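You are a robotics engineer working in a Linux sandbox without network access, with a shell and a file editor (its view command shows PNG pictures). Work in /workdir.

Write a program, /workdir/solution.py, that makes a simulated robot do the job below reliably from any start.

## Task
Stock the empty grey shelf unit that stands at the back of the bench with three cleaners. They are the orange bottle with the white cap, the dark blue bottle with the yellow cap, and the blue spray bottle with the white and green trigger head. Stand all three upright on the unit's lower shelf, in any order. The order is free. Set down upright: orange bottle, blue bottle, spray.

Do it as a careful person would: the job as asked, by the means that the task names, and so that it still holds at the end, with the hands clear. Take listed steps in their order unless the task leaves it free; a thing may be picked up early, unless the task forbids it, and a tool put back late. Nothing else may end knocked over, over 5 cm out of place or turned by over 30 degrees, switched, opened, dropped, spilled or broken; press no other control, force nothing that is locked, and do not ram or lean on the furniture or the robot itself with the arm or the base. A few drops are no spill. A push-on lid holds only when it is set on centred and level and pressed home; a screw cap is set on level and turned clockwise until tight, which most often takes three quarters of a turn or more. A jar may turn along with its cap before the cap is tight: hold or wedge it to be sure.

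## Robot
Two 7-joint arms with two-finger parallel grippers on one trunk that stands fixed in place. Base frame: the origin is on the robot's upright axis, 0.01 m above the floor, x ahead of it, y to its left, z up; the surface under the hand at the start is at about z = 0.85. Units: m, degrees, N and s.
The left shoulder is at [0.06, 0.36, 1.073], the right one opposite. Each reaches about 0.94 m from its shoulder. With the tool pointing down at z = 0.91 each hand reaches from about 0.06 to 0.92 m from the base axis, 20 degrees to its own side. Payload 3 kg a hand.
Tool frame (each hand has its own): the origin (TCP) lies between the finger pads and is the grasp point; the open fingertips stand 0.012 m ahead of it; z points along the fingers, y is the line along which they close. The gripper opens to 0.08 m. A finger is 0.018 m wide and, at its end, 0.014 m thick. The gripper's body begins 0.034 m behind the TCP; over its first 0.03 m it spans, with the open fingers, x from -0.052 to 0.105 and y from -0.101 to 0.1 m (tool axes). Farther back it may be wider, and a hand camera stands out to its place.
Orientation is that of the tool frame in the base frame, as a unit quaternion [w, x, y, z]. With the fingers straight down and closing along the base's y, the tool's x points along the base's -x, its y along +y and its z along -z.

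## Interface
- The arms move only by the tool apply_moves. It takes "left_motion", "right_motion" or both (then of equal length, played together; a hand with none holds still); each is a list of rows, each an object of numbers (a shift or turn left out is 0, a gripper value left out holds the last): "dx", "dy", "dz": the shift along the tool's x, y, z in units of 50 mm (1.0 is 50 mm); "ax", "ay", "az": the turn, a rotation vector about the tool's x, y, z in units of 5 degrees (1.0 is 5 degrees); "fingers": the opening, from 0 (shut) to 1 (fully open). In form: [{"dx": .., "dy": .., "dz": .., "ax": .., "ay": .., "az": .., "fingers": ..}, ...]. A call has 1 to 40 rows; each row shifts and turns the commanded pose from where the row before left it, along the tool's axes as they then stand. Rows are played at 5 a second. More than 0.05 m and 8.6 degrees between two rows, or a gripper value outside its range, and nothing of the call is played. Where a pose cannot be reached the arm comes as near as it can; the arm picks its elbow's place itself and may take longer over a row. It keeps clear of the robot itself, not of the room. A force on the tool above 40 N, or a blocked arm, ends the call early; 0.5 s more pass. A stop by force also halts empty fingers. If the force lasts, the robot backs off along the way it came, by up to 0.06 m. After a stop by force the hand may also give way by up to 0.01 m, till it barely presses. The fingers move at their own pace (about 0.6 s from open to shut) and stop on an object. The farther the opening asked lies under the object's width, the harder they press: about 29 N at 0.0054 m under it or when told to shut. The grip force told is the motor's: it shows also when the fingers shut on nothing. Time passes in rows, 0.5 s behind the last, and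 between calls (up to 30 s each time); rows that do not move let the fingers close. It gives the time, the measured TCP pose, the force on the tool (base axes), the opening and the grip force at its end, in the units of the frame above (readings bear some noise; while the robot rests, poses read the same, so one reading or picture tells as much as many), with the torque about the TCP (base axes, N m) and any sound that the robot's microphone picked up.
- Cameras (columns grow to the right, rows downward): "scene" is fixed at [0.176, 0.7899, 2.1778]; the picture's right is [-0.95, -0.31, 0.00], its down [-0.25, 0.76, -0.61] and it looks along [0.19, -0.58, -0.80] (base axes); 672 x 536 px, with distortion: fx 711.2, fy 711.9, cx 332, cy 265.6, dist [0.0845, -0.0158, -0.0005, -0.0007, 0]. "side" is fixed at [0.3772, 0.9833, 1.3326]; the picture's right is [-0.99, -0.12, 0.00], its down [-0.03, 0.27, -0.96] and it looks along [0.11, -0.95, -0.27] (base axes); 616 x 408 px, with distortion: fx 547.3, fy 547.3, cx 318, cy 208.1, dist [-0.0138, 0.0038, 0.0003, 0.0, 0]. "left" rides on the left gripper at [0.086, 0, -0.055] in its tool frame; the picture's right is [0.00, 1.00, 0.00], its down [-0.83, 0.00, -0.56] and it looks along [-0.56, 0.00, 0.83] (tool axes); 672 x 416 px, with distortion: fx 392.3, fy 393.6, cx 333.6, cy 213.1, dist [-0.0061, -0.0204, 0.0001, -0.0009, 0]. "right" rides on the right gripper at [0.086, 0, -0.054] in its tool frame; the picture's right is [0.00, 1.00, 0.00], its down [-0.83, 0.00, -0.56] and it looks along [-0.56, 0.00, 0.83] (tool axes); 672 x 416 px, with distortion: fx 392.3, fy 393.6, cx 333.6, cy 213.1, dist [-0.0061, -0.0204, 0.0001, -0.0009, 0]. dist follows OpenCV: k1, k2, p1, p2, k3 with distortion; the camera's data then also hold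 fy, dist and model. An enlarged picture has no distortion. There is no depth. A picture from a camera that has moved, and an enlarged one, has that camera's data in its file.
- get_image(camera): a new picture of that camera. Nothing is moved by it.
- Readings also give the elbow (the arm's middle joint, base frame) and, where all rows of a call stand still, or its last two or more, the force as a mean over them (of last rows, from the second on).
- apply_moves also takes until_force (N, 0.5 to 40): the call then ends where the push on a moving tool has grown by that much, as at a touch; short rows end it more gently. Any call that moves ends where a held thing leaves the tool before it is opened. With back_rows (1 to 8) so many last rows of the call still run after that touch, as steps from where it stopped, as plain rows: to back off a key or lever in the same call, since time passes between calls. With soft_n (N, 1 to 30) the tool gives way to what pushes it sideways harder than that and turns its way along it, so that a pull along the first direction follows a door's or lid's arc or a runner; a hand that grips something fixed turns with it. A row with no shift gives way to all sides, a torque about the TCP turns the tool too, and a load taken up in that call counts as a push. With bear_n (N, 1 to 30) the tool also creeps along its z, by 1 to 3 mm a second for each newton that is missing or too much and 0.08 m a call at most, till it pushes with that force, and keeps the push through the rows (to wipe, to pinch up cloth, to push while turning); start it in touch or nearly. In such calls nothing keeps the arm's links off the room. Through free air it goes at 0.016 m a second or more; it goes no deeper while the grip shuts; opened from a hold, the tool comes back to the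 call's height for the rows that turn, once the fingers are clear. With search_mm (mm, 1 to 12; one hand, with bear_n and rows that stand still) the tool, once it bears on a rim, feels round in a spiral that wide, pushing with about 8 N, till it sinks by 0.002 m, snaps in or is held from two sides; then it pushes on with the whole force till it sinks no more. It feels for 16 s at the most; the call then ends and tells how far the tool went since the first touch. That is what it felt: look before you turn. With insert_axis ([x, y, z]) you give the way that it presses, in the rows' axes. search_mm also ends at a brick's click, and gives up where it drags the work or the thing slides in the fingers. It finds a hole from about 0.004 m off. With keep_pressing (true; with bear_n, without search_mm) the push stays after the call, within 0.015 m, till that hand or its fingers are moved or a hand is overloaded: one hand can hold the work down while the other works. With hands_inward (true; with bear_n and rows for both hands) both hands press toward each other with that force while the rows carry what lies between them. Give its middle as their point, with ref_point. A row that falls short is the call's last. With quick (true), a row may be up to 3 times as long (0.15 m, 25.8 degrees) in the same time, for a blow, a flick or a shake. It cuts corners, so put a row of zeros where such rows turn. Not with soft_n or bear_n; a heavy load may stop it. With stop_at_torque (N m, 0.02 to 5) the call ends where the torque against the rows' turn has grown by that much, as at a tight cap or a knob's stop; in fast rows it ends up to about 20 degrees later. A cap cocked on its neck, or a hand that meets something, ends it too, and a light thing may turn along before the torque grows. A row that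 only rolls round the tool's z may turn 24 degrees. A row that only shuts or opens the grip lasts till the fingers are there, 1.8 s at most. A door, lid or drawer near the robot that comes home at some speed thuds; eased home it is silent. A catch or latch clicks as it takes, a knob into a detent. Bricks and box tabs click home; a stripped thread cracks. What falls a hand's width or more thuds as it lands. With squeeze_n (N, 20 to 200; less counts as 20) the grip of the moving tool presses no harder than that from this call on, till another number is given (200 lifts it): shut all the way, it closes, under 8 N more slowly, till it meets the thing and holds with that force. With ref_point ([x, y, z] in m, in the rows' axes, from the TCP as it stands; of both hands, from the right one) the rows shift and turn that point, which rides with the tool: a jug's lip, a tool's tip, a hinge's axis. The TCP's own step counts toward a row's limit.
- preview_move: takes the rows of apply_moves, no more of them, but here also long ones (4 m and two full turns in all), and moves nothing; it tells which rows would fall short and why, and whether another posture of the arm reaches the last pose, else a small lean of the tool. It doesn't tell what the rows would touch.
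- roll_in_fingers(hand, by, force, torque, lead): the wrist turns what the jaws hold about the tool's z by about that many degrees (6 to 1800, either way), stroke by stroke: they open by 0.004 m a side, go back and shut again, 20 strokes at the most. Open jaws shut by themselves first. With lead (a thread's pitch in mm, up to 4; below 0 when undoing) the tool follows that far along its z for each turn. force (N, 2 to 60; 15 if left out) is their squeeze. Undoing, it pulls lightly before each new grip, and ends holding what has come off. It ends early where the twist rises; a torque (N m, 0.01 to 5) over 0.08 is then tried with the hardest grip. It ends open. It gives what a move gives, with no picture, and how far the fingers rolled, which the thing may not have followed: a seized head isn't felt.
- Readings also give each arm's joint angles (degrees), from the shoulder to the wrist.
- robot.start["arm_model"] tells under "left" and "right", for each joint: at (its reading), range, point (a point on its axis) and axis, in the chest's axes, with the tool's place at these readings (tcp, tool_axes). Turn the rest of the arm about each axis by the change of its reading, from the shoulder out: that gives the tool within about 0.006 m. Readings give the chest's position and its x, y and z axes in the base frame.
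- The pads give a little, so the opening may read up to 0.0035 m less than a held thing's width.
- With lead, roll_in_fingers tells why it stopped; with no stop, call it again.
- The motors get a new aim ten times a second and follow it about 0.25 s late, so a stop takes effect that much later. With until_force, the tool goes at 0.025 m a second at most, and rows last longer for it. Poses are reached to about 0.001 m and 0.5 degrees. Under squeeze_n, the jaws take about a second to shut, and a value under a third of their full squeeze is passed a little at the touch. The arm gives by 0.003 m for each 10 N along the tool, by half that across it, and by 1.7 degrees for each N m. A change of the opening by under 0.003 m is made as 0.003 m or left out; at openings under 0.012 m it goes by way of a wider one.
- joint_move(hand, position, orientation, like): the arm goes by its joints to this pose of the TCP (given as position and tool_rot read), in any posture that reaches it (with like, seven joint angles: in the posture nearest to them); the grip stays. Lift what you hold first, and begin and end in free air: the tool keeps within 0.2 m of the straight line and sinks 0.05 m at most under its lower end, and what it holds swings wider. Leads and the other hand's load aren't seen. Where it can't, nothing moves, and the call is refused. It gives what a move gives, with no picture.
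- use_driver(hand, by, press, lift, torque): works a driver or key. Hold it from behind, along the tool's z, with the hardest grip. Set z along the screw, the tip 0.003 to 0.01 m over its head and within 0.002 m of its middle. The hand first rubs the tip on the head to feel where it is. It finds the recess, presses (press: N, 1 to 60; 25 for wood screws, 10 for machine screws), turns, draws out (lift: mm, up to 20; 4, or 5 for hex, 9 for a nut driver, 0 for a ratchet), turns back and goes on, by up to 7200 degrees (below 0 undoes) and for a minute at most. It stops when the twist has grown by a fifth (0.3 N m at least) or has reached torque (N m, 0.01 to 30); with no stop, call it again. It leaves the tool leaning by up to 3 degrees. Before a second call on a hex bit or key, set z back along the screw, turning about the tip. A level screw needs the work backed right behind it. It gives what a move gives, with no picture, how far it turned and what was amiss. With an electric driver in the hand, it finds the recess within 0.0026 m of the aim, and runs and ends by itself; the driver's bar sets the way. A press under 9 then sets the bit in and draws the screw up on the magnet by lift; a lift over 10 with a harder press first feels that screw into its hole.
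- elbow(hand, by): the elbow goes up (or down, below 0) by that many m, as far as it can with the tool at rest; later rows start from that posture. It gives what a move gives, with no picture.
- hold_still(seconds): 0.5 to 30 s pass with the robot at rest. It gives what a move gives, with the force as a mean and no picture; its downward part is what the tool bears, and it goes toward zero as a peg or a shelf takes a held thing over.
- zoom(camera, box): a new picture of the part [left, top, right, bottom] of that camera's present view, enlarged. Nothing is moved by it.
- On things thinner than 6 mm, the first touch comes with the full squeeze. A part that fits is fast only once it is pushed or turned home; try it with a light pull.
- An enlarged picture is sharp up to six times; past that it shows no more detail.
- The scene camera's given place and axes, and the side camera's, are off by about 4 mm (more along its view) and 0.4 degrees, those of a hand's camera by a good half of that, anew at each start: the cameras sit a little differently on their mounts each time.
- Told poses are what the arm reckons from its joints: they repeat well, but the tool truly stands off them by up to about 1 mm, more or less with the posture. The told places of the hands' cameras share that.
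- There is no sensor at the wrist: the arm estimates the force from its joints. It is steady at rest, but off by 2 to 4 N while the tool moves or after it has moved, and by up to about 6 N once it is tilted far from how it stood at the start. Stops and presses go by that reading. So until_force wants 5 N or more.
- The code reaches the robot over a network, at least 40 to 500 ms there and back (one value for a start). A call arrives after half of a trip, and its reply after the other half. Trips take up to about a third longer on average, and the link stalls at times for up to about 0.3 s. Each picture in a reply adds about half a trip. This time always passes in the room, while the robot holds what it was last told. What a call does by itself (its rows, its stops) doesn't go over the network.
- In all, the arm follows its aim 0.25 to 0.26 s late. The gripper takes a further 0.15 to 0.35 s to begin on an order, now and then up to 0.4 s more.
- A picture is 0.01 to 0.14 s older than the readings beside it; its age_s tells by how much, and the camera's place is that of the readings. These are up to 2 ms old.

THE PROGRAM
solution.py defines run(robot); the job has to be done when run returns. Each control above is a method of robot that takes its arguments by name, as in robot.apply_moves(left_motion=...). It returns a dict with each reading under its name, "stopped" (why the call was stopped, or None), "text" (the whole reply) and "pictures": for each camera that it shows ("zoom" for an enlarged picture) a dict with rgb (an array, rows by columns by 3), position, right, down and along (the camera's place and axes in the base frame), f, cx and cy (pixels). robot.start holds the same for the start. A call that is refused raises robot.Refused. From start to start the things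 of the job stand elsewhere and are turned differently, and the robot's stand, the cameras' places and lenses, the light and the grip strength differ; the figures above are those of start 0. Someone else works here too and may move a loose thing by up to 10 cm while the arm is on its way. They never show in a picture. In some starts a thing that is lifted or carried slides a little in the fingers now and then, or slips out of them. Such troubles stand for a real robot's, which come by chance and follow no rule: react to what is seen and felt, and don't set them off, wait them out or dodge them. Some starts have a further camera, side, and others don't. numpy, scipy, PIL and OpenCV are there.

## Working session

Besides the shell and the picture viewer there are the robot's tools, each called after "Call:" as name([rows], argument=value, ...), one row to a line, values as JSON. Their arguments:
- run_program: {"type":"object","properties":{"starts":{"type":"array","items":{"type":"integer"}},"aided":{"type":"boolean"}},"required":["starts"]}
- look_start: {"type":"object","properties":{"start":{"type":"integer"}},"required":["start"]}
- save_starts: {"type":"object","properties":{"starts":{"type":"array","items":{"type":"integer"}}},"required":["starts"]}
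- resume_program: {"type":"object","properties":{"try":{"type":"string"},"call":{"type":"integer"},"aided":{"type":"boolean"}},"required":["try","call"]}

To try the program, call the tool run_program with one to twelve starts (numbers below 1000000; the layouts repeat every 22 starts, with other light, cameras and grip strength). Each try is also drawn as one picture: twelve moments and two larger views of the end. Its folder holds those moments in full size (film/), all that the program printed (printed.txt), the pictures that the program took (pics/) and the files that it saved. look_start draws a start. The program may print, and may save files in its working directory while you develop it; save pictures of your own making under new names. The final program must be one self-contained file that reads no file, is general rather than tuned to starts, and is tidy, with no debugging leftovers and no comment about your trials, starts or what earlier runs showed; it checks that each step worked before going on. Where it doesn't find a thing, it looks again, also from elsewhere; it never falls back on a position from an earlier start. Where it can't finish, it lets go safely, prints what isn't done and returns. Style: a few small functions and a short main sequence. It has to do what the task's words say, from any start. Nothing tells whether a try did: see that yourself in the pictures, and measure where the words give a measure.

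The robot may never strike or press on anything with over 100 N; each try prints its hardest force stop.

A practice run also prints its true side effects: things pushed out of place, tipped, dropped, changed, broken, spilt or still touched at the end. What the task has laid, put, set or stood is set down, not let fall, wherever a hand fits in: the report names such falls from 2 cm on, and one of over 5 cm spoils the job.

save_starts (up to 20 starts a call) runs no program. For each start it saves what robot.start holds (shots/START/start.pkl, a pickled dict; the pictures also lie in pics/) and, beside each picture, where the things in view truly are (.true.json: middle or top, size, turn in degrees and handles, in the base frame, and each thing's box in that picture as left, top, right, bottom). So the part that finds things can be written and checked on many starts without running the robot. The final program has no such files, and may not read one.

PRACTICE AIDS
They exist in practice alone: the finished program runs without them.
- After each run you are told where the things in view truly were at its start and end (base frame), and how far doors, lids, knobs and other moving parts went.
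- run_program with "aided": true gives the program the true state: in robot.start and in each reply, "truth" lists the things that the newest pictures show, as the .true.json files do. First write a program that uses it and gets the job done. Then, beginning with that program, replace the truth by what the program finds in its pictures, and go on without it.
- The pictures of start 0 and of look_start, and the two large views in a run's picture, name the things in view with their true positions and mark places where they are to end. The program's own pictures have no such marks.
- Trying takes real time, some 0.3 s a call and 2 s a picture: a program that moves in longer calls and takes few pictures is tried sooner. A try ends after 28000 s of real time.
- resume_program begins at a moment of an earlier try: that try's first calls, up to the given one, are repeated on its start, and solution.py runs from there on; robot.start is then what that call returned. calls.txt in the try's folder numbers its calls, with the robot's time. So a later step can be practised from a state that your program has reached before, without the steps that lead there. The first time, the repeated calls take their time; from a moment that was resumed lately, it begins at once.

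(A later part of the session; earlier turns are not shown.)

Call:
run_program(starts=[145,146,147,148])

```text
start 145: the program ran to its end; ended at 289 s after 131 calls; force stops 0; side effects: none; picture: runs/053_start145/film.png
truly, at the start (base frame, m): bathroom cleaner bottle middle [0.412, 0.151, 0.975], turned 19.0 degrees; lower display shelf top [0.906, 0.007, 0.932], turned -86.0 degrees; toilet gel bottle middle [0.498, -0.385, 0.956], turned -37.0 degrees; glass cleaner spray middle [0.666, -0.183, 0.991], turned -148.0 degrees; toilet gel cap middle [0.498, -0.385, 1.057], turned -37.0 degrees; bathroom cleaner cap middle [0.412, 0.151, 1.076], turned 19.0 degrees; front glass spray trigger middle [0.692, -0.166, 1.075], turned to -0.0 degrees (shut 0.0, open 20.0); boxed bulb middle [0.687, -0.32, 0.919], turned -74.0 degrees; print key middle [0.773, -0.454, 0.964], slid to -0.0 (shut 0.0, open 0.002); clear key middle [0.777, -0.509, 0.964], slid to -0.0 (shut 0.0, open 0.002)
truly, at the end (base frame, m): bathroom cleaner bottle middle [0.872, 0.128, 1.045], turned 12.0 degrees; lower display shelf top [0.906, 0.007, 0.932], turned -86.0 degrees; toilet gel bottle middle [0.898, -0.12, 1.026], turned 19.0 degrees; glass cleaner spray middle [0.901, 0.01, 1.061], turned -142.0 degrees
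truly, parts that move: front glass spray trigger turns from 0 (shut) to 20 (open) degrees: -0 at the start, -0 to -0 on the way, -0 at the end; print key slides from 0 (shut) to 2 (open) mm: -0 at the start, -0 to -0 on the way, -0 at the end; clear key slides from 0 (shut) to 2 (open) mm: -0 at the start, -0 to -0 on the way, -0 at the end; labeller roll lid turns from 0 (shut) to 105 (open) degrees: -0 at the start, -0 to -0 on the way, -0 at the end; left bench drawer slides from 0 (shut) to 330 (open) mm: 0 at the start, 0 to 0 on the way, 0 at the end
All three stand on the lower shelf.

start 146: the program ran to its end; ended at 386 s after 175 calls; force stops 0; side effects: none; picture: runs/053_start146/film.png
truly, at the start (base frame, m): bathroom cleaner bottle middle [0.327, 0.183, 0.964], turned 22.0 degrees; lower display shelf top [0.857, 0.085, 0.921], turned -87.0 degrees; toilet gel bottle middle [0.259, -0.276, 0.945], turned -164.0 degrees; glass cleaner spray middle [0.338, 0.016, 0.98], turned -51.0 degrees; boxed bulb middle [0.644, -0.238, 0.908], turned -75.0 degrees; bathroom cleaner cap middle [0.327, 0.183, 1.065], turned 22.0 degrees; print key middle [0.717, -0.374, 0.953], slid to -0.0 (shut 0.0, open 0.002); front glass spray trigger middle [0.318, 0.041, 1.064], turned to -0.0 degrees (shut 0.0, open 20.0); clear key middle [0.72, -0.429, 0.953], slid to -0.0 (shut 0.0, open 0.002); toilet gel cap middle [0.259, -0.276, 1.046], turned -164.0 degrees; labeller roll lid middle [0.805, -0.399, 0.957], turned to -0.0 degrees (shut 0.0, open 105.0)
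truly, at the end (base frame, m): bathroom cleaner bottle middle [0.834, 0.085, 1.034], turned -29.0 degrees; lower display shelf top [0.857, 0.085, 0.921], turned -87.0 degrees; toilet gel bottle middle [0.84, 0.21, 1.015], turned -22.0 degrees; glass cleaner spray middle [0.861, -0.044, 1.05], turned 137.0 degrees
truly, parts that move: print key slides from 0 (shut) to 2 (open) mm: -0 at the start, -0 to -0 on the way, -0 at the end; front glass spray trigger turns from 0 (shut) to 20 (open) degrees: -0 at the start, -0 to -0 on the way, -0 at the end; clear key slides from 0 (shut) to 2 (open) mm: -0 at the start, -0 to -0 on the way, -0 at the end; labeller roll lid turns from 0 (shut) to 105 (open) degrees: -0 at the start, -0 to -0 on the way, -0 at the end; left bench drawer slides from 0 (shut) to 330 (open) mm: 0 at the start, 0 to 0 on the way, 0 at the end
The spray couldn't be taken where it was seen; looking again.
All three stand on the lower shelf.

start 147: the program ran to its end; ended at 289 s after 119 calls; force stops 0; side effects: none; picture: runs/053_start147/film.png
truly, at the start (base frame, m): bathroom cleaner bottle middle [0.365, 0.117, 0.975], turned 35.0 degrees; lower display shelf top [0.911, -0.004, 0.932], turned -88.0 degrees; toilet gel bottle middle [0.299, -0.245, 0.956], turned -73.0 degrees; glass cleaner spray middle [0.464, -0.245, 0.991], turned 68.0 degrees; front glass spray trigger middle [0.452, -0.274, 1.076], turned to -0.0 degrees (shut 0.0, open 20.0); toilet gel cap middle [0.299, -0.245, 1.057], turned -73.0 degrees; bathroom cleaner cap middle [0.365, 0.117, 1.077], turned 35.0 degrees; boxed bulb middle [0.722, -0.282, 0.92], turned -76.0 degrees; print key middle [0.763, -0.46, 0.964], slid to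 -0.0 (shut 0.0, open 0.002)
truly, at the end (base frame, m): bathroom cleaner bottle middle [0.901, -0.006, 1.045], turned 0.0 degrees; lower display shelf top [0.911, -0.004, 0.932], turned -88.0 degrees; toilet gel bottle middle [0.891, -0.133, 1.026], turned 5.0 degrees; glass cleaner spray middle [0.885, 0.114, 1.061], turned 148.0 degrees
truly, parts that move: front glass spray trigger turns from 0 (shut) to 20 (open) degrees: -0 at the start, -0 to -0 on the way, -0 at the end; print key slides from 0 (shut) to 2 (open) mm: -0 at the start, -0 to -0 on the way, -0 at the end; left bench drawer slides from 0 (shut) to 330 (open) mm: 0 at the start, 0 to 0 on the way, 0 at the end; clear key slides from 0 (shut) to 2 (open) mm: -0 at the start, -0 to -0 on the way, -0 at the end; labeller roll lid turns from 0 (shut) to 105 (open) degrees: -0 at the start, -0 to -0 on the way, -0 at the end
All three stand on the lower shelf.

start 148: the program ran to its end; ended at 462 s after 180 calls; force stops 0; side effects: none; picture: runs/053_start148/film.png
truly, at the start (base frame, m): bathroom cleaner bottle middle [0.4, 0.064, 0.981], turned 36.0 degrees; lower display shelf top [0.92, -0.002, 0.938], turned -85.0 degrees; toilet gel bottle middle [0.335, -0.176, 0.962], turned 57.0 degrees; glass cleaner spray middle [0.457, -0.258, 0.997], turned 66.0 degrees; bathroom cleaner cap middle [0.4, 0.064, 1.082], turned 36.0 degrees; front glass spray trigger middle [0.444, -0.287, 1.081], turned to -0.0 degrees (shut 0.0, open 20.0); toilet gel cap middle [0.335, -0.176, 1.063], turned 57.0 degrees
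truly, at the end (base frame, m): bathroom cleaner bottle middle [0.91, -0.008, 1.051], turned 0.0 degrees; lower display shelf top [0.92, -0.002, 0.938], turned -85.0 degrees; toilet gel bottle middle [0.923, -0.132, 1.032], turned 18.0 degrees; glass cleaner spray middle [0.882, 0.114, 1.067], turned 154.0 degrees
truly, parts that move: front glass spray trigger turns from 0 (shut) to 20 (open) degrees: -0 at the start, -0 to -0 on the way, -0 at the end; left bench drawer slides from 0 (shut) to 330 (open) mm: 0 at the start, 0 to 0 on the way, 0 at the end; print key slides from 0 (shut) to 2 (open) mm: -0 at the start, -0 to -0 on the way, -0 at the end; clear key slides from 0 (shut) to 2 (open) mm: -0 at the start, -0 to -0 on the way, -0 at the end; labeller roll lid turns from 0 (shut) to 105 (open) degrees: -0 at the start, -0 to -0 on the way, -0 at the end
The spray was set down short of its goal; looking again.
The spray was set down short of its goal; looking again.
All three stand on the lower shelf.
```

Call:
run_program(starts=[149,150,151,152])

```text
start 149: the program ran to its end; ended at 288 s after 133 calls; force stops 0; side effects: none; picture: runs/054_start149/film.png
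truly, at the start (base frame, m): bathroom cleaner bottle middle [0.421, 0.129, 0.98], turned -30.0 degrees; lower display shelf top [0.904, -0.021, 0.937], turned -95.0 degrees; toilet gel bottle middle [0.453, -0.272, 0.961], turned 119.0 degrees; glass cleaner spray middle [0.578, 0.154, 0.996], turned 132.0 degrees; bathroom cleaner cap middle [0.421, 0.129, 1.082], turned -30.0 degrees; front glass spray trigger middle [0.599, 0.131, 1.081], turned to -0.0 degrees (shut 0.0, open 20.0); toilet gel cap middle [0.453, -0.272, 1.062], turned 119.0 degrees; boxed bulb middle [0.68, -0.264, 0.925], turned -83.0 degrees
truly, at the end (base frame, m): bathroom cleaner bottle middle [0.905, 0.1, 1.051], turned -23.0 degrees; lower display shelf top [0.904, -0.021, 0.937], turned -95.0 degrees; toilet gel bottle middle [0.87, -0.144, 1.031], turned -180.0 degrees; glass cleaner spray middle [0.899, -0.019, 1.066], turned -149.0 degrees
truly, parts that move: front glass spray trigger turns from 0 (shut) to 20 (open) degrees: -0 at the start, -0 to -0 on the way, -0 at the end; left bench drawer slides from 0 (shut) to 330 (open) mm: 0 at the start, 0 to 0 on the way, 0 at the end; print key slides from 0 (shut) to 2 (open) mm: -0 at the start, -0 to -0 on the way, -0 at the end; labeller roll lid turns from 0 (shut) to 105 (open) degrees: -0 at the start, -0 to -0 on the way, -0 at the end; clear key slides from 0 (shut) to 2 (open) mm: -0 at the start, -0 to -0 on the way, -0 at the end
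All three stand on the lower shelf.

start 150: the program ran to its end; ended at 302 s after 134 calls; force stops 0; side effects: none; picture: runs/054_start150/film.png
truly, at the start (base frame, m): bathroom cleaner bottle middle [0.429, 0.207, 0.97], turned -44.0 degrees; lower display shelf top [0.891, 0.007, 0.927], turned -93.0 degrees; toilet gel bottle middle [0.481, -0.137, 0.951], turned -133.0 degrees; glass cleaner spray middle [0.578, 0.108, 0.986], turned 60.0 degrees; toilet gel cap middle [0.481, -0.137, 1.052], turned -133.0 degrees; front glass spray trigger middle [0.562, 0.081, 1.071], turned to -0.0 degrees (shut 0.0, open 20.0); bathroom cleaner cap middle [0.429, 0.207, 1.072], turned -44.0 degrees; boxed bulb middle [0.679, -0.224, 0.915], turned -81.0 degrees; hand soap box middle [0.715, 0.771, 1.342], turned -90.0 degrees; print key middle [0.703, -0.434, 0.959], slid to -0.0 (shut 0.0, open 0.002)
truly, at the end (base frame, m): bathroom cleaner bottle middle [0.89, 0.134, 1.04], turned -19.0 degrees; lower display shelf top [0.891, 0.007, 0.927], turned -93.0 degrees; toilet gel bottle middle [0.879, -0.116, 1.021], turned 175.0 degrees; glass cleaner spray middle [0.89, 0.006, 1.056], turned 144.0 degrees
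truly, parts that move: front glass spray trigger turns from 0 (shut) to 20 (open) degrees: -0 at the start, -0 to -0 on the way, -0 at the end; print key slides from 0 (shut) to 2 (open) mm: -0 at the start, -0 to -0 on the way, -0 at the end; left bench drawer slides from 0 (shut) to 330 (open) mm: 0 at the start, 0 to 0 on the way, 0 at the end; clear key slides from 0 (shut) to 2 (open) mm: -0 at the start, -0 to -0 on the way, -0 at the end; labeller roll lid turns from 0 (shut) to 105 (open) degrees: -0 at the start, -0 to -0 on the way, -0 at the end
All three stand on the lower shelf.

start 151: the program ran to its end; ended at 412 s after 178 calls; force stops 0; side effects: none; picture: runs/054_start151/film.png
truly, at the start (base frame, m): bathroom cleaner bottle middle [0.368, 0.122, 0.969], turned 30.0 degrees; lower display shelf top [0.892, 0.02, 0.926], turned -86.0 degrees; toilet gel bottle middle [0.535, -0.205, 0.95], turned -176.0 degrees; glass cleaner spray middle [0.615, -0.098, 0.985], turned -175.0 degrees; toilet gel cap middle [0.535, -0.205, 1.051], turned -176.0 degrees; bathroom cleaner cap middle [0.368, 0.122, 1.071], turned 30.0 degrees; front glass spray trigger middle [0.646, -0.095, 1.07], turned to -0.0 degrees (shut 0.0, open 20.0); boxed bulb middle [0.711, -0.263, 0.914], turned -74.0 degrees
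truly, at the end (base frame, m): bathroom cleaner bottle middle [0.882, 0.016, 1.039], turned -12.0 degrees; lower display shelf top [0.892, 0.02, 0.926], turned -86.0 degrees; toilet gel bottle middle [0.889, -0.11, 1.02], turned -156.0 degrees; glass cleaner spray middle [0.862, 0.139, 1.055], turned -176.0 degrees
truly, parts that move: front glass spray trigger turns from 0 (shut) to 20 (open) degrees: -0 at the start, -0 to -0 on the way, -0 at the end; left bench drawer slides from 0 (shut) to 330 (open) mm: 0 at the start, 0 to 0 on the way, 0 at the end; print key slides from 0 (shut) to 2 (open) mm: -0 at the start, -0 to -0 on the way, -0 at the end; clear key slides from 0 (shut) to 2 (open) mm: -0 at the start, -0 to -0 on the way, -0 at the end; labeller roll lid turns from 0 (shut) to 105 (open) degrees: -0 at the start, -0 to -0 on the way, -0 at the end
The blue bottle was set down short of its goal; looking again.
All three stand on the lower shelf.

start 152: the program ran to its end; ended at 350 s after 154 calls; force stops 0; side effects: none; picture: runs/054_start152/film.png
truly, at the start (base frame, m): bathroom cleaner bottle middle [0.395, 0.144, 0.97], turned 121.0 degrees; lower display shelf top [0.894, 0.038, 0.928], turned -83.0 degrees; toilet gel bottle middle [0.456, -0.178, 0.951], turned 136.0 degrees; glass cleaner spray middle [0.66, -0.042, 0.986], turned 169.0 degrees; toilet gel cap middle [0.456, -0.178, 1.052], turned 136.0 degrees; front glass spray trigger middle [0.691, -0.048, 1.071], turned to -0.0 degrees (shut 0.0, open 20.0); bathroom cleaner cap middle [0.395, 0.144, 1.072], turned 121.0 degrees; boxed bulb middle [0.723, -0.225, 0.915], turned -71.0 degrees; print key middle [0.781, -0.428, 0.959], slid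 to -0.0 (shut 0.0, open 0.002); clear key middle [0.787, -0.483, 0.959], slid to -0.0 (shut 0.0, open 0.002)
truly, at the end (base frame, m): bathroom cleaner bottle middle [0.869, 0.162, 1.04], turned -179.0 degrees; lower display shelf top [0.894, 0.038, 0.928], turned -83.0 degrees; toilet gel bottle middle [0.899, -0.087, 1.021], turned -155.0 degrees; glass cleaner spray middle [0.889, 0.042, 1.056], turned -138.0 degrees
truly, parts that move: front glass spray trigger turns from 0 (shut) to 20 (open) degrees: -0 at the start, -0 to -0 on the way, -0 at the end; print key slides from 0 (shut) to 2 (open) mm: -0 at the start, -0 to -0 on the way, -0 at the end; clear key slides from 0 (shut) to 2 (open) mm: -0 at the start, -0 to -0 on the way, -0 at the end; left bench drawer slides from 0 (shut) to 330 (open) mm: 0 at the start, 0 to 0 on the way, 0 at the end; labeller roll lid turns from 0 (shut) to 105 (open) degrees: -0 at the start, -0 to -0 on the way, -0 at the end
The spray was set down short of its goal; looking again.
All three stand on the lower shelf.
```

```bash
cd /workdir/dev; cmp ../solution.py solution_v050.py && cmp ../solution.py ../runs/054_start152/solution.py && echo clean-and-same; grep -nE "open\(|pickle|truth|imwrite|import " ../solution.py; cat ../runs/05[0-4]*/printed.txt | sort | uniq -c; python - <<'EOF'
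import cv2,glob,numpy as np
I=[]
for r in ('050_start135','051_start138','053_start146','053_start148','054_start151','054_start152'):
    im=cv2.imread(sorted(glob.glob(f'/workdir/runs/{r}/film/*.png'))[-1])[:,70:570]; cv2.putText(im:=im.copy(),r[4:],(8,22),0,.7,(0,255,255),2); I.append(im)
cv2.imwrite('b.png',np.vstack([np.hstack(I[:3]),np.hstack(I[3:])]))
EOF
```

```text
clean-and-same
6:import contextlib
7:import itertools
8:from collections import namedtuple
10:import cv2
11:import numpy as np
12:from scipy.spatial.transform import Rotation
     22 All three stand on the lower shelf.
      1 The blue bottle slipped out of the fingers; looking again.
      1 The blue bottle was set down short of its goal; looking again.
      1 The spray couldn't be taken where it was seen; looking again.
      2 The spray slipped out of the fingers; looking again.
      3 The spray was set down short of its goal; looking again.
```

View /workdir/dev/b.png

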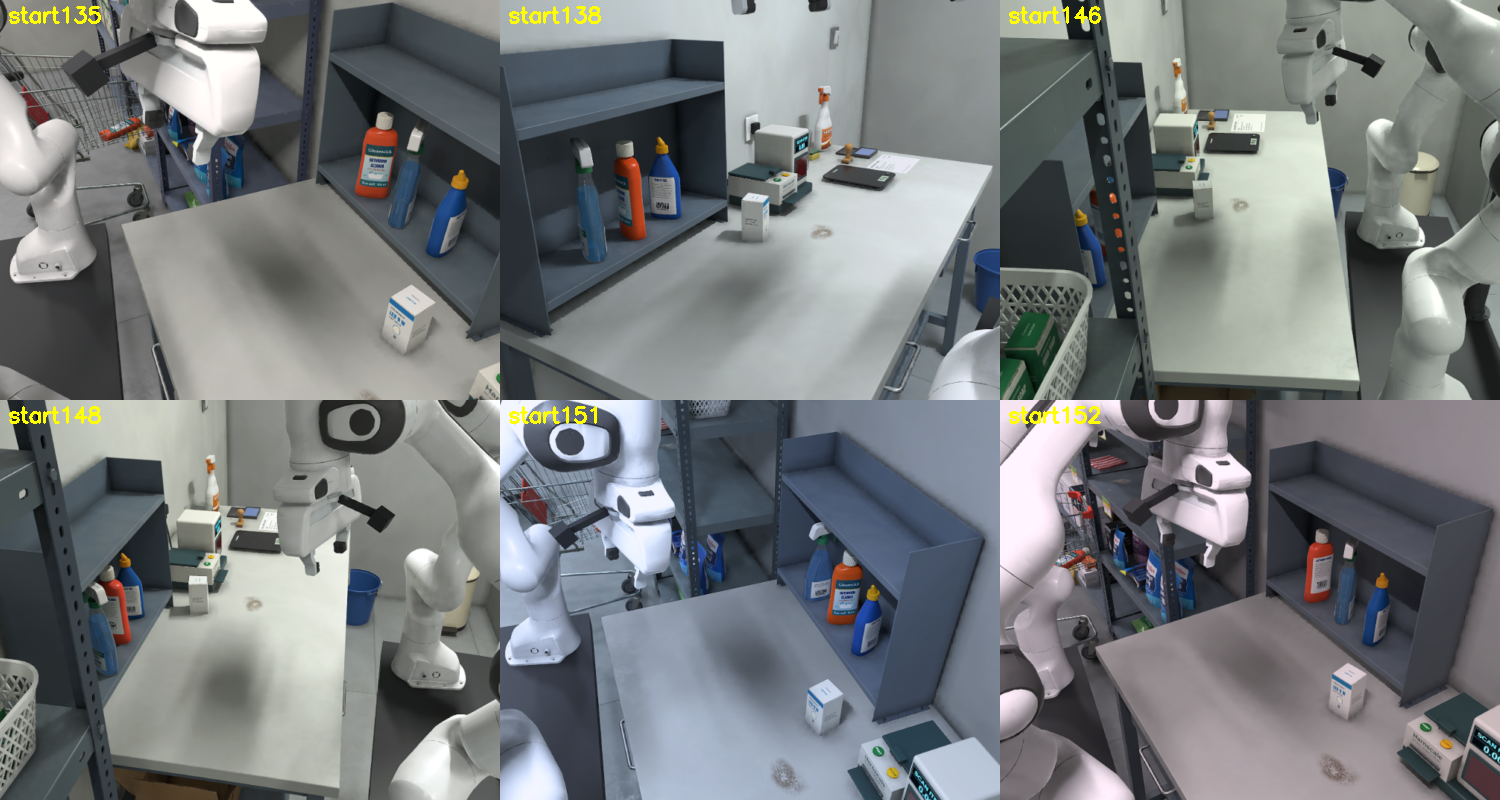

